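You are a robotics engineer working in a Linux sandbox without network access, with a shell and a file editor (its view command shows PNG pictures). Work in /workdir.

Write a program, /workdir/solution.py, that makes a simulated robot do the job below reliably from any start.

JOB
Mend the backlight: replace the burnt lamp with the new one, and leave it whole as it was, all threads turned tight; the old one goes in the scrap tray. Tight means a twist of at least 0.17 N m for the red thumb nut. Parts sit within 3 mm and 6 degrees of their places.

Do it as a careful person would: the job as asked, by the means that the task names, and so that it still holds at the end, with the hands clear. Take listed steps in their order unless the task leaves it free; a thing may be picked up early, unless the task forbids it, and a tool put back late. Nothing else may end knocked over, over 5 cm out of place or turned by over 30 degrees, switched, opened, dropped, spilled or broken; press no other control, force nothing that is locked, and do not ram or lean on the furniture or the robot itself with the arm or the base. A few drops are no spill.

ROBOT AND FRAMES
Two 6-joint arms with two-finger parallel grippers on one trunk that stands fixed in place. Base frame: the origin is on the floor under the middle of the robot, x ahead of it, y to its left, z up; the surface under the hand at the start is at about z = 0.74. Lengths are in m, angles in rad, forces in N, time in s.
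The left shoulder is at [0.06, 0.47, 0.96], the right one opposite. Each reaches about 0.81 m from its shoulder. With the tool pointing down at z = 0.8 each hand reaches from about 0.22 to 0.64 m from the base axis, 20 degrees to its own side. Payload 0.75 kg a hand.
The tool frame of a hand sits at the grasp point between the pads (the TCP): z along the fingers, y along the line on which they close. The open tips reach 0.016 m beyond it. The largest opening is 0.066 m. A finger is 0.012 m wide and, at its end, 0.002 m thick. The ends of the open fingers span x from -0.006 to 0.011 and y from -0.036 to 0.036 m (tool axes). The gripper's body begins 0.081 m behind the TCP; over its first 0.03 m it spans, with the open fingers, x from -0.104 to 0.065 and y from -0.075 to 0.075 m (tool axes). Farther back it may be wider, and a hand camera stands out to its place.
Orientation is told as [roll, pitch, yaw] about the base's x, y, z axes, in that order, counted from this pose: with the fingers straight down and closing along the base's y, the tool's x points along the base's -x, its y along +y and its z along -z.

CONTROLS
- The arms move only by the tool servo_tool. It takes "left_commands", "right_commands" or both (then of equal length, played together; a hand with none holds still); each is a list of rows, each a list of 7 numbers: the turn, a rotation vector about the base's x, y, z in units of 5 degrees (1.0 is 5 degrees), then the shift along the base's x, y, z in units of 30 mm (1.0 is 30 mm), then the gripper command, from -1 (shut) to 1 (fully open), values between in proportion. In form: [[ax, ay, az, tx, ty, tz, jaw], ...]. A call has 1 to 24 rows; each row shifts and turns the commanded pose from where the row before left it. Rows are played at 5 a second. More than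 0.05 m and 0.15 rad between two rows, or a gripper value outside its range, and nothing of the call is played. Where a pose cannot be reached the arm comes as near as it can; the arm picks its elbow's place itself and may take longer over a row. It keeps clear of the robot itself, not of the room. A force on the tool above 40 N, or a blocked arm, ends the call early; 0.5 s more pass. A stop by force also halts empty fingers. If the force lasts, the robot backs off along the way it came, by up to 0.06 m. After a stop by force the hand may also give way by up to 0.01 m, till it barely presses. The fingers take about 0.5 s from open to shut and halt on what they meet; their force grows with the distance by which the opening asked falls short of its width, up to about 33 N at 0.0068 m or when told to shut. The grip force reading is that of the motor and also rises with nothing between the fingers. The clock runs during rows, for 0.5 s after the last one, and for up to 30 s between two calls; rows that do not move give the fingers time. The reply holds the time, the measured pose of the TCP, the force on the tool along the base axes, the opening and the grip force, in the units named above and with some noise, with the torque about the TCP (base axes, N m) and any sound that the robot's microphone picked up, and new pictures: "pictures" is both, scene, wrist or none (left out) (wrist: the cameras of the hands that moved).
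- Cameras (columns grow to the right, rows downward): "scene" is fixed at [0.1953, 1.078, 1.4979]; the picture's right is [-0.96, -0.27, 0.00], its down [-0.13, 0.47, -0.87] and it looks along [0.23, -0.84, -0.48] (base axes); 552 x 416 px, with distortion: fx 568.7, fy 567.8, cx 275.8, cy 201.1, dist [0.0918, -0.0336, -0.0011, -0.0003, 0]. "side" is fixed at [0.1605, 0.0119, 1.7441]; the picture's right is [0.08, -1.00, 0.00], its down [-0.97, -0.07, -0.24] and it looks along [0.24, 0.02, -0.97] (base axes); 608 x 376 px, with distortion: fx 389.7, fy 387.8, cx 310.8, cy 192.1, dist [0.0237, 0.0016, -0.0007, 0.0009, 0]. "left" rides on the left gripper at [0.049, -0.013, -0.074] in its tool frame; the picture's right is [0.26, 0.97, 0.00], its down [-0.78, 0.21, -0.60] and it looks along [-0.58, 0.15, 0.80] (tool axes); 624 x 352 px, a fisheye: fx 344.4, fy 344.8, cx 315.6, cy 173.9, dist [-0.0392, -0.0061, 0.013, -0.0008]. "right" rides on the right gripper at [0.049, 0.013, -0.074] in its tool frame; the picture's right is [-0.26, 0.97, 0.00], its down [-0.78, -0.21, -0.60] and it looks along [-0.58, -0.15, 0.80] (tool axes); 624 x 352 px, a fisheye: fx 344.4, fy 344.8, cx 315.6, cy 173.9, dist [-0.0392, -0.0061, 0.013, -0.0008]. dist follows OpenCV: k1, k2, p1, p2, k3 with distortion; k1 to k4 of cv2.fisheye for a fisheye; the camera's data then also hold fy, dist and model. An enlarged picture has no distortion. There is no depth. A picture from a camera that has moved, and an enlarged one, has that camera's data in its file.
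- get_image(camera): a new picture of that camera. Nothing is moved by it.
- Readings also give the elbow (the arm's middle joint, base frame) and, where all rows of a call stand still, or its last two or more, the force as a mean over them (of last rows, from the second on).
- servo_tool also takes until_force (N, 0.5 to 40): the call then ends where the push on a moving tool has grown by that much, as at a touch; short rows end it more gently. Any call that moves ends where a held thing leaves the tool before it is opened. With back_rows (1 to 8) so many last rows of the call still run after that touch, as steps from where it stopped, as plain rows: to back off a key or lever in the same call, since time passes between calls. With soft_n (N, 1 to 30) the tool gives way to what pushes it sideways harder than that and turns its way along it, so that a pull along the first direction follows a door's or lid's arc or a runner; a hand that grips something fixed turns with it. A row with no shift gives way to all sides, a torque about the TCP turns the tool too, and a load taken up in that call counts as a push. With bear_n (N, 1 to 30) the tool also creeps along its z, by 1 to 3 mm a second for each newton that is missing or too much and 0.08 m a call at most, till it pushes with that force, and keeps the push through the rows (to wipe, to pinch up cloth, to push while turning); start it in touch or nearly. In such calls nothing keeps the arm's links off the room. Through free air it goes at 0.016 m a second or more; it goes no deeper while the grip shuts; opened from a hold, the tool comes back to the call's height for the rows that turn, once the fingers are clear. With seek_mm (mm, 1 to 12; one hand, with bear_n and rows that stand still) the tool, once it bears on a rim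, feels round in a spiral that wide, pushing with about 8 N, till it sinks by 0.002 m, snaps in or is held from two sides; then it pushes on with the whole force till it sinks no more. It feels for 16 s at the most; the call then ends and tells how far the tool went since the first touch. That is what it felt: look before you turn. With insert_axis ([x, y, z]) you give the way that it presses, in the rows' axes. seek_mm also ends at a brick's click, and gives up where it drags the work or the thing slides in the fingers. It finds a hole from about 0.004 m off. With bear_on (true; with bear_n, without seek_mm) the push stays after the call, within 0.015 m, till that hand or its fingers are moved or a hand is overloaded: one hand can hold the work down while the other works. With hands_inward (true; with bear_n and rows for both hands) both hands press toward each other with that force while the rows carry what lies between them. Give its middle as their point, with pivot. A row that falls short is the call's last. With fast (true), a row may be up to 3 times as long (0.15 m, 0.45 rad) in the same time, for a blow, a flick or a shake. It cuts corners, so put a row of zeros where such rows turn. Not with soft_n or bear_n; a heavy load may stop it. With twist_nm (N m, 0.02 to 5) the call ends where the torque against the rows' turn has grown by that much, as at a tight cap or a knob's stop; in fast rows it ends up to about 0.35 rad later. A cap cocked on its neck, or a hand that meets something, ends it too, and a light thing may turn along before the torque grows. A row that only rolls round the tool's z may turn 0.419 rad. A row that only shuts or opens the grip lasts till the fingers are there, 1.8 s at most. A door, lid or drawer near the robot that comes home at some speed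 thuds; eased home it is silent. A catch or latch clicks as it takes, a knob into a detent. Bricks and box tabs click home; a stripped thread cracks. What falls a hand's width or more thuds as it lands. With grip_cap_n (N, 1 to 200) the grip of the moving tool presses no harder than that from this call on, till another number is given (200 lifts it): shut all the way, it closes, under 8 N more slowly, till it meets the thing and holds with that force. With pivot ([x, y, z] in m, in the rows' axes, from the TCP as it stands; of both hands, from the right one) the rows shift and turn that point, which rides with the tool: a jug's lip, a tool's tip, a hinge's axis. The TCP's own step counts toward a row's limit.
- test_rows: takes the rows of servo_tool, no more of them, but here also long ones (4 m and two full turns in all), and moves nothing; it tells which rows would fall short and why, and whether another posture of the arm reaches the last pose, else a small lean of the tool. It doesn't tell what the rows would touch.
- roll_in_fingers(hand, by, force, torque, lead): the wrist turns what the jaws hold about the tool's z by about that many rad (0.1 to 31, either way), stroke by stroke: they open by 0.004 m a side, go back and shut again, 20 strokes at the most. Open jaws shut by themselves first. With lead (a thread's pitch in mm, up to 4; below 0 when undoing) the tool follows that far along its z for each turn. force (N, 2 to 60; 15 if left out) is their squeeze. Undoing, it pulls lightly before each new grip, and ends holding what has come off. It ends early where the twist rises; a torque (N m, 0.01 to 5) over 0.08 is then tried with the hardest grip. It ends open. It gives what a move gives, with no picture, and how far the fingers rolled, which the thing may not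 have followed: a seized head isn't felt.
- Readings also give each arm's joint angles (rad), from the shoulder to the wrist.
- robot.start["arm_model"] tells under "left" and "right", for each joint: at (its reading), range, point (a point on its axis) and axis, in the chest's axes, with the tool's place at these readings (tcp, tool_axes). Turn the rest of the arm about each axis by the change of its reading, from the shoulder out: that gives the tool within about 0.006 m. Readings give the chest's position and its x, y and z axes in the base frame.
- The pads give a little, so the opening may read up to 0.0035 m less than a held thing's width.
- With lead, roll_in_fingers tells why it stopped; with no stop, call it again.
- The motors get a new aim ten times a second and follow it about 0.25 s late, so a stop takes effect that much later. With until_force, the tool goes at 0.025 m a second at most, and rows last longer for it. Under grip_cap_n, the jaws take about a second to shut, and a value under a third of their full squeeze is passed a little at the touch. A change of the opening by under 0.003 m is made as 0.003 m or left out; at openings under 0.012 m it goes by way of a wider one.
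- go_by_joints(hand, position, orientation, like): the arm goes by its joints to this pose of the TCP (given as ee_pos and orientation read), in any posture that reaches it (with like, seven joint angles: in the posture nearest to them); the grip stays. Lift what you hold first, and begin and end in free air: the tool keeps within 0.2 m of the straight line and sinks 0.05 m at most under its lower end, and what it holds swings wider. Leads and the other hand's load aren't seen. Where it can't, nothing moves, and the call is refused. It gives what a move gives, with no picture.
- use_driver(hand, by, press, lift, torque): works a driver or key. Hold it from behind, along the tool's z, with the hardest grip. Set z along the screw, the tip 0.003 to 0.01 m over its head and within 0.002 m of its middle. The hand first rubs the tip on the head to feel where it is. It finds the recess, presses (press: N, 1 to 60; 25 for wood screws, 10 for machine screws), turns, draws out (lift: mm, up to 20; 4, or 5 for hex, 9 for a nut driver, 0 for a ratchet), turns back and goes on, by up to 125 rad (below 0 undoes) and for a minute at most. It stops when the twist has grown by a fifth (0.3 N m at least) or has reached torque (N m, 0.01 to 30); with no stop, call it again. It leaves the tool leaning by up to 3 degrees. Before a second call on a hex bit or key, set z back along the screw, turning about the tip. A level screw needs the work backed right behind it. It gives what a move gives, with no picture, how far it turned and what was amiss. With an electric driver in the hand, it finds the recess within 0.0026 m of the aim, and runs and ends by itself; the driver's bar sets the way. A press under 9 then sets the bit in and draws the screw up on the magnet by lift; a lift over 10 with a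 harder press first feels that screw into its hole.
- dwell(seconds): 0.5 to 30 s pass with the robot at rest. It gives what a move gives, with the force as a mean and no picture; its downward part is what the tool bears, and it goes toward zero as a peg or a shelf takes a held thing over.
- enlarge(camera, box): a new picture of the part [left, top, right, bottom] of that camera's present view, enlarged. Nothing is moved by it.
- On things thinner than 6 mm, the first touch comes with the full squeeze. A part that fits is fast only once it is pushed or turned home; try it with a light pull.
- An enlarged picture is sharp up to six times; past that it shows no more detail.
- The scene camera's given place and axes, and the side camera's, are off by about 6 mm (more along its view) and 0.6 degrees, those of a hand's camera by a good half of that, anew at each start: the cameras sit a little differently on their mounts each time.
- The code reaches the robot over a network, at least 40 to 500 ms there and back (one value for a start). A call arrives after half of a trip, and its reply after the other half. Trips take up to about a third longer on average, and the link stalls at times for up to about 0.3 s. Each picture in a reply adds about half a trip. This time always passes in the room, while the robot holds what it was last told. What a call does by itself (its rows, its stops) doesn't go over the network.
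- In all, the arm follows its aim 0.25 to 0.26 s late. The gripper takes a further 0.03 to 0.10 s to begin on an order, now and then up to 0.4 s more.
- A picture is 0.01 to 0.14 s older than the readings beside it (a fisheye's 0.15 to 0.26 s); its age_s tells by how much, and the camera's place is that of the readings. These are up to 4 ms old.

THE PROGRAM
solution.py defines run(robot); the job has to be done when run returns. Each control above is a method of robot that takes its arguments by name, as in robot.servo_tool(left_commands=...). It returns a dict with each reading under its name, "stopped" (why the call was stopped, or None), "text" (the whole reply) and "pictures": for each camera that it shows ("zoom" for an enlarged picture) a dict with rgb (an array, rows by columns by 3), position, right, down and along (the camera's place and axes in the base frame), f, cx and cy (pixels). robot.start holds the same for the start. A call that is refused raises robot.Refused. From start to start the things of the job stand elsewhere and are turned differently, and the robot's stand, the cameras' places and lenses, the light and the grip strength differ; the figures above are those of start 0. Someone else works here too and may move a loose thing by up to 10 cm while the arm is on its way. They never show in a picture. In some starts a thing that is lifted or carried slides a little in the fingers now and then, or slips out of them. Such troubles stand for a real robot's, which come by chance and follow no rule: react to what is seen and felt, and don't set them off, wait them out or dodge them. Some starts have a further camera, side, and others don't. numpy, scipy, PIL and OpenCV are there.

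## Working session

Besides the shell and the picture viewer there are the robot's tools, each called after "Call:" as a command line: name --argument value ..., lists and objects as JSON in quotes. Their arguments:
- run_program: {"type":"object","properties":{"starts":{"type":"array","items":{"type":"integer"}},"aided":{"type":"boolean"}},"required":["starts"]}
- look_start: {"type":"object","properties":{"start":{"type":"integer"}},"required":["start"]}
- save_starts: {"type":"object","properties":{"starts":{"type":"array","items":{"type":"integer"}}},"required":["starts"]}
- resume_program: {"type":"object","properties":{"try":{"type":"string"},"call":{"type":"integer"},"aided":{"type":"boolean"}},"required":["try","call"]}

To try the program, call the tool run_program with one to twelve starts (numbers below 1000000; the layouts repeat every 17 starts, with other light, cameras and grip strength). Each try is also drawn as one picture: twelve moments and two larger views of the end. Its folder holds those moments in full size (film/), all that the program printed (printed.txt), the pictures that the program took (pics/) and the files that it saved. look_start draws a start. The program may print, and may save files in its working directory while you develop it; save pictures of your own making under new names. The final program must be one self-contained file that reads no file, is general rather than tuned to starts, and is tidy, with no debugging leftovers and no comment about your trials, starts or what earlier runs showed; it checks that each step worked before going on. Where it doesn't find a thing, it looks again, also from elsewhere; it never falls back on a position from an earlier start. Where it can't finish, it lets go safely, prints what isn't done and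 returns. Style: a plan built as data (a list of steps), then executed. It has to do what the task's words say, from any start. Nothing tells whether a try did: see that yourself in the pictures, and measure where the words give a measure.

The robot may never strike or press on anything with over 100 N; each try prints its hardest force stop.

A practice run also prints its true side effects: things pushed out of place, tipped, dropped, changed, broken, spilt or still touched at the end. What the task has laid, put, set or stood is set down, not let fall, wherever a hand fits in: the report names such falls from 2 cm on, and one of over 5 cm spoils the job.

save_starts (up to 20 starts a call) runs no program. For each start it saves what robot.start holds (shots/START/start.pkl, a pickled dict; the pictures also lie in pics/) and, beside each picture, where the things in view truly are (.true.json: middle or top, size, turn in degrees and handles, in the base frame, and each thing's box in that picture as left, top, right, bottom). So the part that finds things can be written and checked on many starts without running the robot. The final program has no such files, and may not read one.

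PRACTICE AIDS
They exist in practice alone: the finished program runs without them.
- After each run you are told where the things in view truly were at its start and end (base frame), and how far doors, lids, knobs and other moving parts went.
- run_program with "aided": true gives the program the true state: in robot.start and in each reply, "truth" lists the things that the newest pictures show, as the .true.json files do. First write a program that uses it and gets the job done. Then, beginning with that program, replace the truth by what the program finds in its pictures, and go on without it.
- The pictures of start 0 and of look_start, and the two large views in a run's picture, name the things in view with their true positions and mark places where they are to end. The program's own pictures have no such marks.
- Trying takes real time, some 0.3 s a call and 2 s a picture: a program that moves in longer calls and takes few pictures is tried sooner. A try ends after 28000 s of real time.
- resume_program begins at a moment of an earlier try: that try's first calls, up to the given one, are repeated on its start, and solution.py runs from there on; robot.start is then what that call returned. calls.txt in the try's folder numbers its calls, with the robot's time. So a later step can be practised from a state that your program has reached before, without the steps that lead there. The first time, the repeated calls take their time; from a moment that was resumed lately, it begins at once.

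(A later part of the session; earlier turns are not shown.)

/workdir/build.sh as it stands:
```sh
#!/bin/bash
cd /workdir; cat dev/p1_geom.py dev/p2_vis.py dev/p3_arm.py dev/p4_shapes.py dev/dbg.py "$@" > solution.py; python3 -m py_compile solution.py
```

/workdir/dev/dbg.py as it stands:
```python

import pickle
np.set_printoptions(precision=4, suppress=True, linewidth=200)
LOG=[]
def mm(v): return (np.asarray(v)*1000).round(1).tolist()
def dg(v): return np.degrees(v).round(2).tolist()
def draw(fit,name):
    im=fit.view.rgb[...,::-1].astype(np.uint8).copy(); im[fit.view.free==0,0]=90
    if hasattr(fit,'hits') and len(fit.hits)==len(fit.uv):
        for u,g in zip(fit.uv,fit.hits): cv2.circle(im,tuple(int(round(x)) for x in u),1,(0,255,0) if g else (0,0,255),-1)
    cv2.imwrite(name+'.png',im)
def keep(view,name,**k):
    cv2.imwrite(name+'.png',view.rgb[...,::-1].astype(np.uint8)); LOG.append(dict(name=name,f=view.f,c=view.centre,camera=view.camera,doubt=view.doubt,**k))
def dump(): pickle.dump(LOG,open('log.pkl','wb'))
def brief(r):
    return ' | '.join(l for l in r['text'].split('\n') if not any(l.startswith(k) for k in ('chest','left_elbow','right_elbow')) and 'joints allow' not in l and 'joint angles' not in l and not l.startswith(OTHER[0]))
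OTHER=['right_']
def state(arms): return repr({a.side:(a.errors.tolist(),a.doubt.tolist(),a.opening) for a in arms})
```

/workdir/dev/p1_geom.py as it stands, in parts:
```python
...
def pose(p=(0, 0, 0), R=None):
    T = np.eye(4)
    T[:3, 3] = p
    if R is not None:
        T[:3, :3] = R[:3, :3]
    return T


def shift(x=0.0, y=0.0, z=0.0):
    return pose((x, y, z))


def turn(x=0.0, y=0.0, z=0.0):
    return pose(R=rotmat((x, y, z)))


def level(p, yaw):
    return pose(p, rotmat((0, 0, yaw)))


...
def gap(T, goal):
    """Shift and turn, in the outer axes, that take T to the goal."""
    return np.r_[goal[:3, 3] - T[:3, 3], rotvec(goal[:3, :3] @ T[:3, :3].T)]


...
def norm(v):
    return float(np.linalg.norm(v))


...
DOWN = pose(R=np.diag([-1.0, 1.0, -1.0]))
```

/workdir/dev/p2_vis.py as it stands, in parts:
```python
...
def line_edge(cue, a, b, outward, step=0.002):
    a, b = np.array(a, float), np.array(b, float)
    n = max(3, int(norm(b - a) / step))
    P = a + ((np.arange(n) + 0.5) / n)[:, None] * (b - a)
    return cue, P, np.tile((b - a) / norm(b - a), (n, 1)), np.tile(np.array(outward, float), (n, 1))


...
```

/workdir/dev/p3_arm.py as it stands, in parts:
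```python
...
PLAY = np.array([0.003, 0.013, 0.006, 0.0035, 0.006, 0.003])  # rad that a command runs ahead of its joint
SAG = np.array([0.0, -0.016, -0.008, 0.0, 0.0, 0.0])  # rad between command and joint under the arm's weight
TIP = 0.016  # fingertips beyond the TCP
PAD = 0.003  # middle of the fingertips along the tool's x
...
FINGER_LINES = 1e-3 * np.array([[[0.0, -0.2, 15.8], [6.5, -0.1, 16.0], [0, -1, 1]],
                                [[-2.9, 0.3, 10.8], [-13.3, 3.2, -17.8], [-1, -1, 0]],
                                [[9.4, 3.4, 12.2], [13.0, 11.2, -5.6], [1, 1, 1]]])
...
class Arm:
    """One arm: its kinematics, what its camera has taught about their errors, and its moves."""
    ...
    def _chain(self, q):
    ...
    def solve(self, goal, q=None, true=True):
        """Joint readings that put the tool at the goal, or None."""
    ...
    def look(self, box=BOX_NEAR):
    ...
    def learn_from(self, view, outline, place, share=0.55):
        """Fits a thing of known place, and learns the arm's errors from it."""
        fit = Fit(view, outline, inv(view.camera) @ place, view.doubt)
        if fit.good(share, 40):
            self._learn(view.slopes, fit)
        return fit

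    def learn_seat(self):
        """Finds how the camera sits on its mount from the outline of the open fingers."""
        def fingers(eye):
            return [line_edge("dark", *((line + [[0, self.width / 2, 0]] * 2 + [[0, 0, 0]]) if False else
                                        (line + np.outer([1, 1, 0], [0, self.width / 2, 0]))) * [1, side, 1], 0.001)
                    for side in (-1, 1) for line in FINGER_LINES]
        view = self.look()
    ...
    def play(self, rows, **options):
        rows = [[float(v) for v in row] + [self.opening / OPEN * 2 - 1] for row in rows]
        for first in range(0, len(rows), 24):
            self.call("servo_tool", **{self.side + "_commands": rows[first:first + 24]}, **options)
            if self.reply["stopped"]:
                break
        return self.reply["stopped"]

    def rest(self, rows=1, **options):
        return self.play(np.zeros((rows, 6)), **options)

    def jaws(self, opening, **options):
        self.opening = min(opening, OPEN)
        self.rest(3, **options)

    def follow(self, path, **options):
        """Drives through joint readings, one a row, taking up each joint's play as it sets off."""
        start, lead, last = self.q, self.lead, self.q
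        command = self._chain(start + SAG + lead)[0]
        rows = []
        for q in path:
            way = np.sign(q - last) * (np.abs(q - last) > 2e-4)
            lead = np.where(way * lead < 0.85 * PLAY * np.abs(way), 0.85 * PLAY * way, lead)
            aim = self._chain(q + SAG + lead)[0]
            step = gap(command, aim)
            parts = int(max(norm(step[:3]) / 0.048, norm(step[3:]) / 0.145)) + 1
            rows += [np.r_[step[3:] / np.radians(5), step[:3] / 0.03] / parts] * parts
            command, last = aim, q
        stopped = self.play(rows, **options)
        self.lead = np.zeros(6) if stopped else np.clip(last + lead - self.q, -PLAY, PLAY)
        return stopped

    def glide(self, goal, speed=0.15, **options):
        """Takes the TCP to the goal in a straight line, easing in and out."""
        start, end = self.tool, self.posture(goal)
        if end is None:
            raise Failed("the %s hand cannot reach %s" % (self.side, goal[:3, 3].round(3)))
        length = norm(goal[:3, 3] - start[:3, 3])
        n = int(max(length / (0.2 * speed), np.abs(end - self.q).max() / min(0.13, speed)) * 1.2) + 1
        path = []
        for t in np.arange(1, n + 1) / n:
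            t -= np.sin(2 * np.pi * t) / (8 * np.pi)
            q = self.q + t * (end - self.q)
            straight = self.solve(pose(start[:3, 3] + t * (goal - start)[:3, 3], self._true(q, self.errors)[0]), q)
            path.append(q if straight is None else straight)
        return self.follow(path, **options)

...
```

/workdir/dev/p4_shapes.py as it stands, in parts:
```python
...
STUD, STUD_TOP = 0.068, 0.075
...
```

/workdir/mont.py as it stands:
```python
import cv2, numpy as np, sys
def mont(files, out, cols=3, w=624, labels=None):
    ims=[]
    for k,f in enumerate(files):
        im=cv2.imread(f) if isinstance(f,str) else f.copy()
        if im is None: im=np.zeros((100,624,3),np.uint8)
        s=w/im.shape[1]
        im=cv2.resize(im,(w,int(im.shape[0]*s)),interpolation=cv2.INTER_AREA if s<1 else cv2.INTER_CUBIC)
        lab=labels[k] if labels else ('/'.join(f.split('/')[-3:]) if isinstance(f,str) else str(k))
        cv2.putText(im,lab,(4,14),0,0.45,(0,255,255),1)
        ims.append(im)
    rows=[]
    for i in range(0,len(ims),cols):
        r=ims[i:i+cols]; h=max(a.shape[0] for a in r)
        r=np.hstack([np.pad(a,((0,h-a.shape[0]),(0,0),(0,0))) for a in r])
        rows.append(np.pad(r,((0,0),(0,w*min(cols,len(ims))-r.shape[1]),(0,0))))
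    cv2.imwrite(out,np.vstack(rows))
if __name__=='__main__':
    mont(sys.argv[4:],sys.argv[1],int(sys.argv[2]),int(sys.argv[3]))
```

View /workdir/view/m.png

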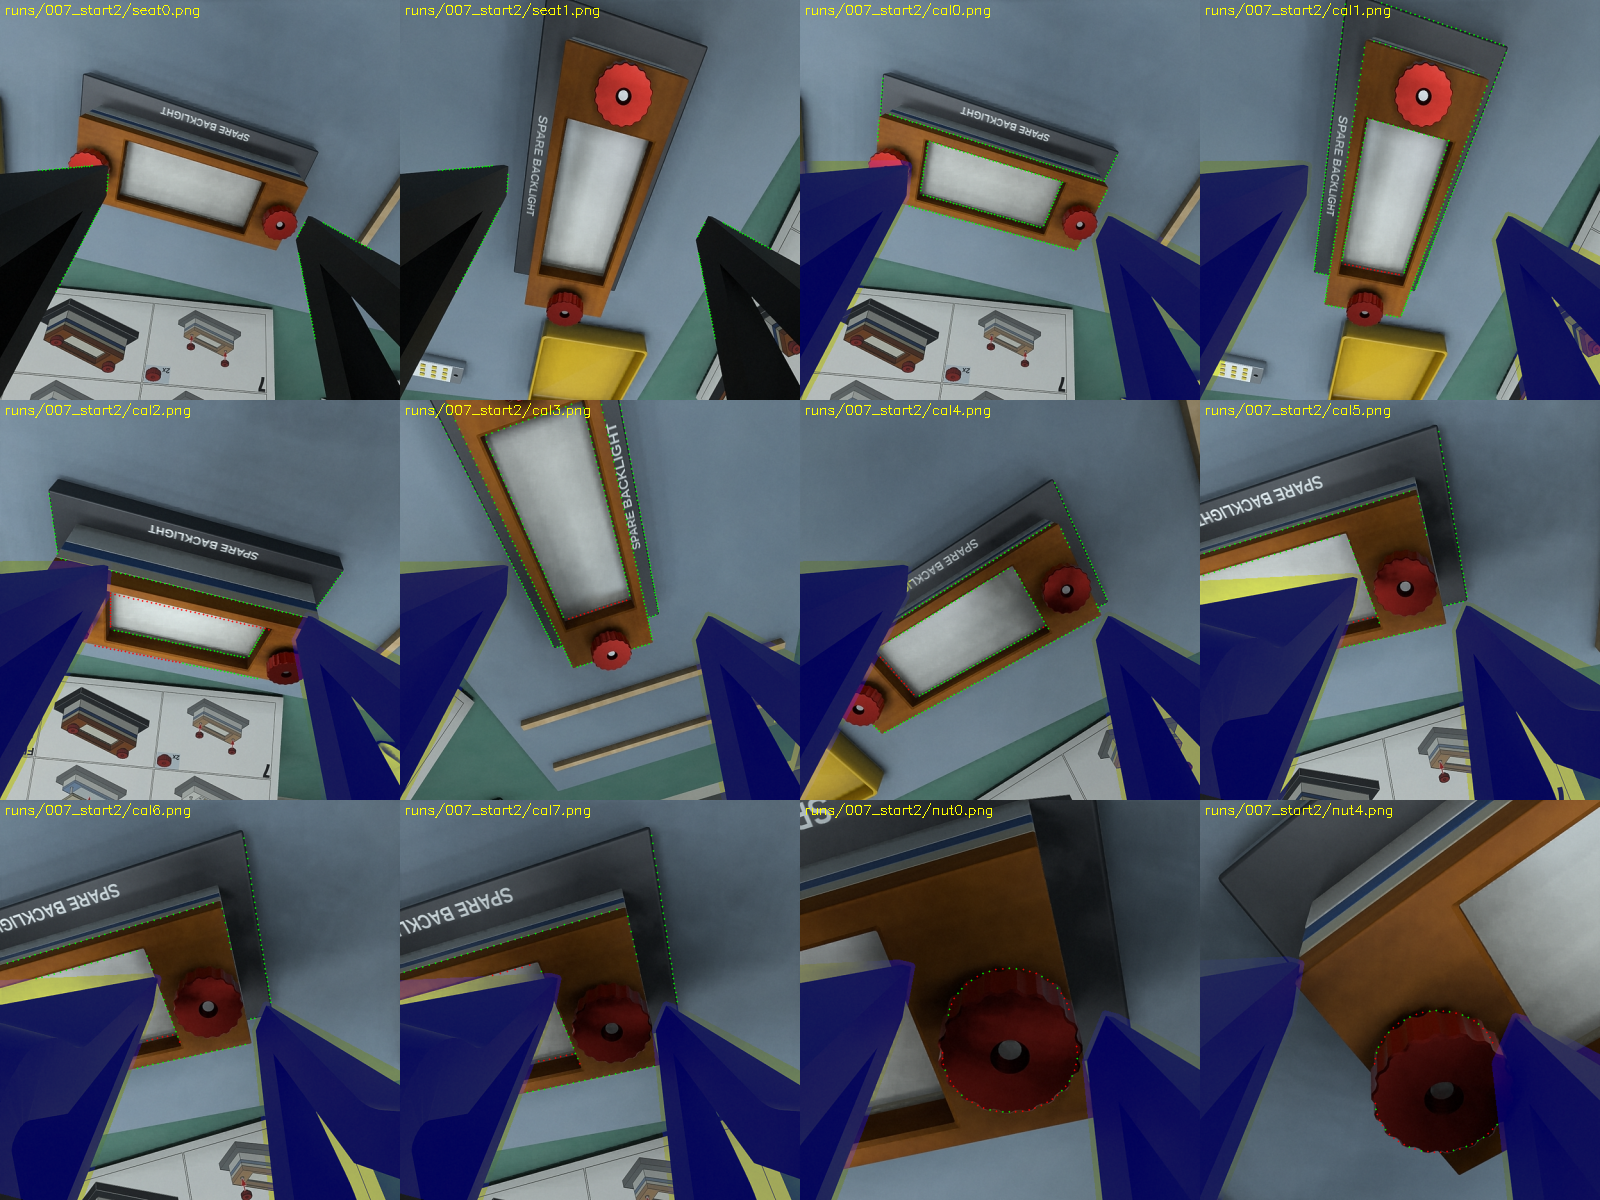

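```bash
cd /workdir && tail -12 runs/007_start2/calls.txt | cut -c1-400; ls runs/007_start2/film runs/007_start2/pics | head -40; python3 mont.py view/m.png 3 400 runs/007_start2/nut*.png
```

```text
43 47.7 s servo_tool
44 48.6 s servo_tool
45 48.7 s enlarge
46 49.0 s enlarge
47 118.6 s roll_in_fingers
48 118.7 s enlarge
49 149.0 s roll_in_fingers
50 149.1 s enlarge
51 158.7 s roll_in_fingers
52 158.8 s enlarge
53 161.1 s roll_in_fingers
54 161.2 s enlarge
runs/007_start2/film:
00_0s.png
01_5s.png
02_11s.png
03_16s.png
04_25s.png
05_30s.png
06_42s.png
07_47s.png
08_119s.png
09_149s.png
10_159s.png
11_161s.png

runs/007_start2/pics:
000_left.json
000_left.png
000_right.json
000_right.png
000_scene.json
000_scene.png
000_side.json
000_side.png
004_zoom.json
004_zoom.png
005_zoom.json
005_zoom.png
010_zoom.json
010_zoom.png
011_zoom.json
011_zoom.png
015_zoom.json
015_zoom.png
018_zoom.json
018_zoom.png
022_zoom.json
022_zoom.png
034_zoom.json
034_zoom.png
044_zoom.json
```

View /workdir/view/m.png

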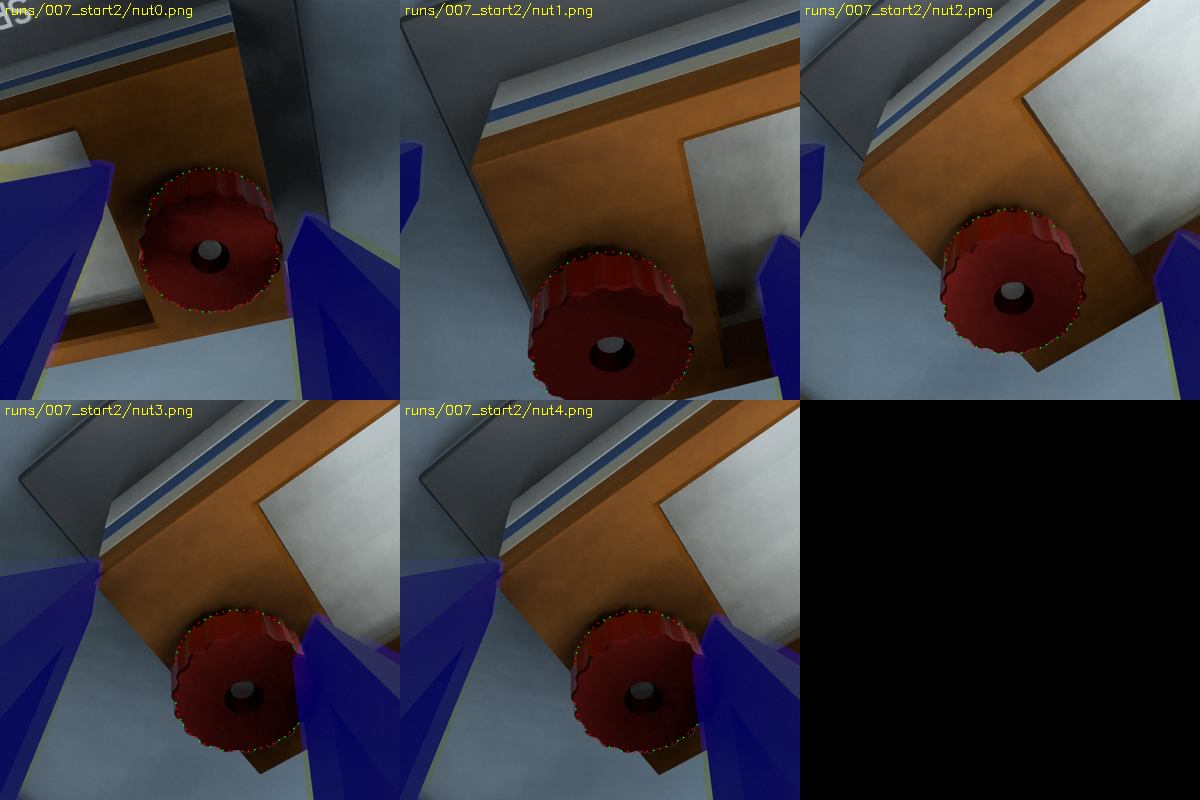

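```bash
cd /workdir && python3 - <<'EOF'
import re
s=open('dev/p3_arm.py').read()
s=s.replace('''            return [line_edge("dark", *((line + [[0, self.width / 2, 0]] * 2 + [[0, 0, 0]]) if False else
                                        (line + np.outer([1, 1, 0], [0, self.width / 2, 0]))) * [1, side, 1], 0.001)
                    for side in (-1, 1) for line in FINGER_LINES]''','''            lines = FINGER_LINES + np.outer([1, 1, 0], [0, self.width / 2, 0])
            return [line_edge("dark", *line * [1, side, 1], 0.001) for side in (-1, 1) for line in lines]''')
old=s[s.index('    def follow(self'):s.index('    def glide(self')]
new='''    def follow(self, path, **options):
        """Drives through joint readings, one a row, taking up each joint's play as it sets off."""
        lead, last, run = self.lead, self.q, np.zeros(6)
        command = self._chain(last + SAG + lead)[0]
        rows = []
        for q in path:
            way = np.sign(q - last) * (np.abs(q - last) > 1e-4)
            run = np.where(way * run < 0, 0, run) + q - last
            lead = np.where(way != 0, PLAY * way, lead)
            aim = self._chain(q + SAG + lead)[0]
            step = gap(command, aim)
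            only_roll = not way[:5].any() and norm(step[:3]) < 1e-5
            parts = int(max(norm(step[:3]) / 0.048, norm(step[3:]) / (0.41 if only_roll else 0.145))) + 1
            rows += [np.r_[step[3:] / np.radians(5), step[:3] / 0.03] / parts] * parts
            command, last = aim, q
        stopped = self.play(rows, **options)
        self.lead = np.where(np.abs(run) > JERK, lead, np.clip(last + lead - self.q, -PLAY, PLAY))
        if stopped:
            self.lead = np.clip(-SAG, -PLAY, PLAY)
        return stopped

'''
s=s.replace(old,new)
s=s.replace('TIP = 0.016','JERK = 0.006  # rad; a joint that is sent less far than this may stick\nTIP = 0.016')
open('dev/p3_arm.py','w').write(s)
EOF
cat > dev/e5.py <<'EOF'
def at(p,yaw=0,roll=0,pitch=0): return pose(p)@turn(z=np.radians(yaw))@turn(y=np.radians(pitch))@turn(x=np.radians(roll))@DOWN
def run(robot):
    L=Arm(robot,'left'); R=Arm(robot,'right')
    B=level([0.475,0.14,0.748],-np.pi/2)
    R.glide(at([0.30,-0.3,0.98]))
    c=B[:3,3]
    k=0
    for p,o in (([-0.04,0,0.2],(0,0,0)),([0,0.04,0.15],(-90,0,0)),([0,0.0,0.15],(60,10,0)),([-0.02,0.04,0.15],(-45,0,10))):
        G=at(c+p,*o); L.glide(G); print('glide miss',mm(gap(L.tool,G)[:3]),dg(gap(L.tool,G)[3:])); L.rest()
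        if k<1: f=L.learn_seat()
        v=L.look(); f=L.learn_from(v,whole_outline,B); k+=1
    N=B@shift(-STUD,0,0.064); n=N[:3,3]
    L.jaws(0.036)
    G=at(n+[0,0,0.05],-30); L.glide(G)
    def rep(tag,G):
        q=L.solve(G); print(tag,'miss',mm(gap(L.tool,G)[:3]),'joints',mm(q-L.q))
    down=np.sign(L.solve(shift(z=-0.005)@G)-L.solve(G)); print('descent per 5mm',mm(L.solve(shift(z=-0.005)@G)-L.solve(G)))
    s=np.array([1,down[1],down[2],1,down[4],1])
    for b,rows,rests in ((0.012,2,1),(0.012,1,1),(0.012,4,1),(0.007,2,1),(0.02,3,1)):
        print('b',b,rows,rests)
        for i in range(5):
            G2=shift(*(0.0005*np.array([np.cos(i*2),np.sin(i*2),0])))@G
            q=L.solve(G2)
            L.follow([q-s*b]*2+[q-s*b*(1-t) for t in np.arange(1,rows+1)/rows]+[q]*rests); rep('  it',G2)
        L.rest(3); rep('  rest',G2)
        G3=shift(z=-0.005)@G2; q=L.solve(G3); q0=L.solve(G2); q1=L.q
        L.follow([q1+(q-q0)*t*[0,1,1,0,1,0] for t in (0.33,0.67,1,1)]); rep('  down5',G3)
        G4=shift(z=-0.010)@G2; q0=q; q=L.solve(G4); q1=L.q
        L.follow([q1+(q-q0)*t*[0,1,1,0,1,0] for t in (0.33,0.67,1,1)]); rep('  down10',G4)
        L.glide(G)
    print('small steps')
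    for j in range(6):
        out=[]
        q=L.q.copy(); q[j]+=0.015*s[j]; L.follow([q,q])
        for i in range(10):
            q0=L.q.copy(); a=L._chain(q0+SAG+L.lead)[0]; d=np.zeros(6); d[j]=0.001*s[j]; st=gap(a,L._chain(q0+SAG+L.lead+d)[0])
            L.play([np.r_[st[3:]/np.radians(5),st[:3]/0.03]]); out.append((L.q-q0)[j]*s[j])
        print(j,mm(out))
        L.glide(G)
EOF
./build.sh dev/e5.py
```

```text
(no output)
```

Call:
run_program --starts '[2]' --aided true

```text
start 2: the program ran to its end; ended at 153 s after 134 calls; force stops 0; side effects: none; picture: runs/008_start2/film.png
truly, at the start (base frame, m): new lamp middle [0.342, -0.13, 0.753], turned -7.0 degrees; white reflector middle [0.475, 0.14, 0.774], turned -90.0 degrees; blue diffuser frame middle [0.475, 0.14, 0.788], turned -90.0 degrees; opal pane middle [0.475, 0.14, 0.796], turned -90.0 degrees; wooden field frame middle [0.475, 0.14, 0.806], turned -90.0 degrees; red thumb nut middle [0.475, 0.208, 0.819], turned -90.0 degrees; red thumb nut middle [0.475, 0.072, 0.819], turned -90.0 degrees; scrap tray top [0.52, -0.095, 0.752], turned 90.0 degrees; backlight base middle [0.475, 0.14, 0.786], turned -90.0 degrees; repair kit board middle [0.45, 0.14, 0.748], turned -90.0 degrees; scrap tray middle [0.52, -0.095, 0.76], turned -90.0 degrees; backlight leaflet middle [0.748, 0.089, 0.873], turned -81.0 degrees
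truly, at the end (base frame, m): new lamp middle [0.342, -0.13, 0.753], turned -7.0 degrees; white reflector middle [0.475, 0.14, 0.774], turned -90.0 degrees; blue diffuser frame middle [0.475, 0.14, 0.788], turned -90.0 degrees; opal pane middle [0.475, 0.14, 0.796], turned -90.0 degrees; wooden field frame middle [0.475, 0.14, 0.806], turned -90.0 degrees; red thumb nut middle [0.475, 0.208, 0.819], turned -90.0 degrees; red thumb nut middle [0.475, 0.072, 0.819], turned -90.0 degrees; scrap tray top [0.52, -0.095, 0.752], turned 90.0 degrees; backlight base middle [0.475, 0.14, 0.786], turned -90.0 degrees; repair kit board middle [0.45, 0.14, 0.748], turned -90.0 degrees; backlight leaflet middle [0.748, 0.089, 0.873], turned -81.0 degrees; scrap tray middle [0.52, -0.095, 0.76], turned -90.0 degrees; checkered cloth middle [0.779, 0.527, 0.762], its own corners [[0.739, 0.54, 0.741], [0.687, 0.487, 0.772], [0.774, 0.432, 0.741], [0.828, 0.593, 0.746]], 22% lying open
, -2.5, 1.8, -3.4, 3.8, 8.2]
  it miss [-0.3, 0.3, 0.4] joints [-1.0, -2.6, 3.3, 2.3, -1.7, 1.0]
  it miss [-0.6, -0.7, 1.5] joints [2.7, -3.9, 1.7, -2.1, -0.0, 2.9]
  it miss [-0.5, -0.1, -0.6] joints [1.1, 3.8, -4.7, -1.0, 7.5, -0.8]
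  rest miss [-0.5, -0.2, -0.2] joints [1.2, 3.4, -5.2, -1.0, 8.1, -0.8]
  down5 miss [0.3, 0.2, -1.6] joints [-0.2, 5.2, -3.4, -1.1, 2.1, -4.2]
  down10 miss [0.4, 0.6, -2.4] joints [-1.1, 7.0, -3.9, -1.1, 2.7, -5.3]
b 0.012 4 1
  it miss [-1.8, 0.6, -1.8] joints [-0.1, 1.1, 4.6, 2.5, 1.4, 1.8]
  it miss [0.0, 0.7, -0.2] joints [-1.3, 3.1, -4.8, 0.3, 7.8, -0.7]
  it miss [0.7, 0.5, -0.0] joints [-0.5, -2.7, 4.9, -3.3, -8.1, -6.9]
  it miss [-0.0, 0.8, 0.4] joints [-0.6, -2.9, 3.5, -2.0, -1.8, -0.6]
  it miss [-0.3, -0.7, 0.1] joints [0.9, 3.0, -5.6, 2.0, 6.9, 4.4]
  rest miss [-0.1, -0.8, 0.3] joints [0.8, 2.6, -5.7, 2.0, 5.9, 4.4]
  down5 miss [0.0, -0.9, 0.2] joints [0.8, 0.7, -1.9, 2.3, 0.2, 5.5]
  down10 miss [0.3, -0.9, -1.4] joints [0.9, 4.6, -3.1, 1.0, -1.3, 5.7]
b 0.007 2 1
  it miss [-2.2, 2.1, 0.0] joints [-1.4, -3.4, 6.0, 0.4, 7.0, 1.3]
  it miss [-1.7, -0.5, -0.5] joints [3.2, -2.2, 5.8, -1.4, -2.3, 7.2]
  it miss [1.2, 0.5, -0.8] joints [-4.5, 2.5, -1.6, 6.0, -2.5, -7.3]
  it miss [1.3, -2.4, 0.7] joints [4.5, 7.0, -15.0, -5.0, 8.5, 7.1]
  it miss [2.0, 2.3, -0.3] joints [-6.2, 1.4, -1.2, -0.0, -1.2, -9.9]
  rest miss [2.1, 2.3, 0.0] joints [-6.2, 0.9, -1.8, -0.0, -0.6, -9.9]
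  down5 miss [1.6, 2.4, -0.9] joints [-5.9, 1.9, -0.1, 0.2, -1.1, -10.1]
  down10 miss [1.9, 2.2, 1.1] joints [-6.0, -5.4, 5.7, 0.2, -8.5, -9.5]
b 0.02 3 1
  it miss [-1.3, 1.7, -1.9] joints [-2.4, 1.0, 4.9, 2.5, 1.8, -5.4]
  it miss [1.2, -1.5, 0.9] joints [-0.1, 6.4, -14.7, 4.1, 11.1, 2.2]
  it miss [-0.9, -0.0, -1.1] joints [3.1, -1.2, 5.9, -5.6, -5.2, 1.4]
  it miss [-0.0, -1.1, -0.3] joints [1.5, 4.1, -6.1, 1.0, 5.0, 5.9]
  it miss [-0.1, 0.8, 0.2] joints [-0.8, -2.2, 3.3, -1.1, -1.5, 1.6]
  rest miss [-0.1, 0.8, 0.4] joints [-0.8, -2.4, 2.9, -1.1, -1.3, 1.5]
  down5 miss [0.0, 1.0, 0.8] joints [-1.3, -2.4, 1.5, -1.1, 1.4, 0.7]
  down10 miss [0.6, 0.7, 0.5] joints [-1.5, -0.2, -1.4, -1.1, 1.8, 0.2]
small steps
0 [-0.5, 0.6, 0.4, 0.0, 3.0, 0.3, 0.5, 0.2, 1.8, 1.9]
1 [0.7, 0.9, 0.1, 0.2, 0.5, 0.1, -0.3, 7.1, 1.5, 0.2]
2 [1.7, 2.0, 1.8, 6.9, 1.4, 0.1, 1.1, 4.5, 2.9, -0.2]
3 [1.5, 0.0, -0.0, -0.0, -0.1, -0.1, 0.0, 0.0, 0.6, 6.0]
4 [0.9, 0.3, -0.3, 0.1, 0.1, 4.0, 0.7, 0.1, 0.2, -0.0]
5 [0.1, 0.0, 0.1, -0.1, -0.0, 7.9, -0.1, 0.6, 1.4, -0.1]
```

```bash
cd /workdir && head -22 runs/008_start2/printed.txt
```

```text
glide miss [1.9, 0.3, 3.9] [-0.51, -0.6, 0.21]
glide miss [-2.1, 1.3, -0.9] [0.32, 0.01, 0.08]
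glide miss [2.8, 1.1, 0.8] [-0.06, -0.15, 0.12]
glide miss [-2.0, -1.6, 2.5] [0.17, -0.36, -0.16]
descent per 5mm [-0.0, 7.0, 5.7, 0.0, -12.7, -0.0]
b 0.012 2 1
  it miss [-0.6, -0.4, 0.3] joints [2.0, 4.4, -9.0, -1.8, 13.5, 8.3]
  it miss [-0.5, 0.7, -0.0] joints [0.5, -6.5, 11.6, -3.3, -11.0, -5.7]
  it miss [0.2, 1.4, -0.9] joints [-3.5, 3.2, -2.5, 2.2, 5.5, 3.8]
  it miss [1.3, 0.2, 0.7] joints [-4.1, 2.6, -7.2, 6.1, 5.5, -9.3]
  it miss [0.4, 0.8, 0.4] joints [1.2, -6.7, 10.3, -7.7, -12.5, 4.0]
  rest miss [0.5, 0.8, 0.6] joints [1.1, -6.6, 9.4, -7.7, -11.7, 3.9]
  down5 miss [0.8, 0.6, 1.3] joints [0.7, -5.9, 5.7, -7.4, -8.0, 4.7]
  down10 miss [2.1, -0.3, 2.4] joints [1.1, -2.3, -4.7, -7.7, -0.7, 4.6]
b 0.012 1 1
  it miss [0.7, 2.3, -2.5] joints [-4.3, 8.7, -6.3, -1.1, 8.9, -11.8]
  it miss [-1.6, -0.5, 0.8] joints [3.9, -2.5, 1.8, -3.4, 3.8, 8.2]
  it miss [-0.3, 0.3, 0.4] joints [-1.0, -2.6, 3.3, 2.3, -1.7, 1.0]
  it miss [-0.6, -0.7, 1.5] joints [2.7, -3.9, 1.7, -2.1, -0.0, 2.9]
  it miss [-0.5, -0.1, -0.6] joints [1.1, 3.8, -4.7, -1.0, 7.5, -0.8]
  rest miss [-0.5, -0.2, -0.2] joints [1.2, 3.4, -5.2, -1.0, 8.1, -0.8]
  down5 miss [0.3, 0.2, -1.6] joints [-0.2, 5.2, -3.4, -1.1, 2.1, -4.2]
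```

```bash
cd /workdir && cat >> dev/dbg.py <<'EOF'
def at(p,yaw=0,roll=0,pitch=0): return pose(p)@turn(z=np.radians(yaw))@turn(y=np.radians(pitch))@turn(x=np.radians(roll))@DOWN
class Spy:
    def __init__(s,robot): s.r=robot; s.start=robot.start; s.Refused=robot.Refused; s.calls=[]
    def __getattr__(s,n):
        def f(**k):
            r=getattr(s.r,n)(**k); s.calls.append((n,k,{a:b for a,b in r.items() if a!='pictures'})); return r
        return f
    def dump(s): pickle.dump(({a:b for a,b in s.start.items() if a!='pictures'},s.calls),open('calls.pkl','wb'))
EOF
cat > dev/e6.py <<'EOF'
def run(robot):
    robot=Spy(robot)
    L=Arm(robot,'left')
    G=at([0.475,0.2,0.9],-30); L.glide(G); L.rest(3)
    def steps(v,n):
        v=np.array(v,float)
        for i in range(n): L.play([np.r_[v[3:]/np.radians(5),v[:3]/0.03]])
    steps([0.01,0,0,0,0,0],1); steps([0.0003,0,0,0,0,0],25)
    steps([0,0,-0.01,0,0,0],1); steps([0,0,-0.0003,0,0,0],25)
    steps([0,0,0,0,0,0.03],1); steps([0,0,0,0,0,0.0015],25)
    steps([0,0,0,0,0.03,0],1); steps([0,0,0,0,0.0015,0],25)
    for i in range(6):
        L.play([[0,0,0,0.3,0.2,0.3],[0]*6,[0,0,0,-0.3,-0.2,-0.3],[0]*6])
    for i in range(6):
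        L.play([[0,0,0,1,0.6,1],[0]*6,[0,0,0,-1,-0.6,-1],[0]*6])
    for i in range(6):
        L.play([[0.5,0.5,0.5,0.3,0.2,0.3],[0]*6,[-0.5,-0.5,-0.5,-0.3,-0.2,-0.3],[0]*6])
    robot.dump()
EOF
./build.sh dev/e6.py
```

```text
(no output)
```

Call:
run_program --starts '[2]'

```text
start 2: the program ran to its end; ended at 113 s after 124 calls; force stops 0; side effects: none; picture: runs/009_start2/film.png
truly, at the start (base frame, m): new lamp middle [0.342, -0.13, 0.753], turned -7.0 degrees; white reflector middle [0.475, 0.14, 0.774], turned -90.0 degrees; blue diffuser frame middle [0.475, 0.14, 0.788], turned -90.0 degrees; opal pane middle [0.475, 0.14, 0.796], turned -90.0 degrees; wooden field frame middle [0.475, 0.14, 0.806], turned -90.0 degrees; red thumb nut middle [0.475, 0.208, 0.819], turned -90.0 degrees; red thumb nut middle [0.475, 0.072, 0.819], turned -90.0 degrees; scrap tray top [0.52, -0.095, 0.752], turned 90.0 degrees; backlight base middle [0.475, 0.14, 0.786], turned -90.0 degrees; repair kit board middle [0.45, 0.14, 0.748], turned -90.0 degrees; scrap tray middle [0.52, -0.095, 0.76], turned -90.0 degrees; backlight leaflet middle [0.748, 0.089, 0.873], turned -81.0 degrees
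truly, at the end (base frame, m): new lamp middle [0.342, -0.13, 0.753], turned -7.0 degrees; white reflector middle [0.475, 0.14, 0.774], turned -90.0 degrees; blue diffuser frame middle [0.475, 0.14, 0.788], turned -90.0 degrees; opal pane middle [0.475, 0.14, 0.796], turned -90.0 degrees; wooden field frame middle [0.475, 0.14, 0.806], turned -90.0 degrees; red thumb nut middle [0.475, 0.208, 0.819], turned -90.0 degrees; red thumb nut middle [0.475, 0.072, 0.819], turned -90.0 degrees; scrap tray top [0.52, -0.095, 0.752], turned 90.0 degrees; backlight base middle [0.475, 0.14, 0.786], turned -90.0 degrees; repair kit board middle [0.45, 0.14, 0.748], turned -90.0 degrees; backlight leaflet middle [0.748, 0.089, 0.873], turned -81.0 degrees; scrap tray middle [0.52, -0.095, 0.76], turned -90.0 degrees; checkered cloth middle [0.779, 0.527, 0.762], its own corners [[0.739, 0.54, 0.741], [0.687, 0.487, 0.772], [0.774, 0.432, 0.741], [0.828, 0.593, 0.746]], 22% lying open
```

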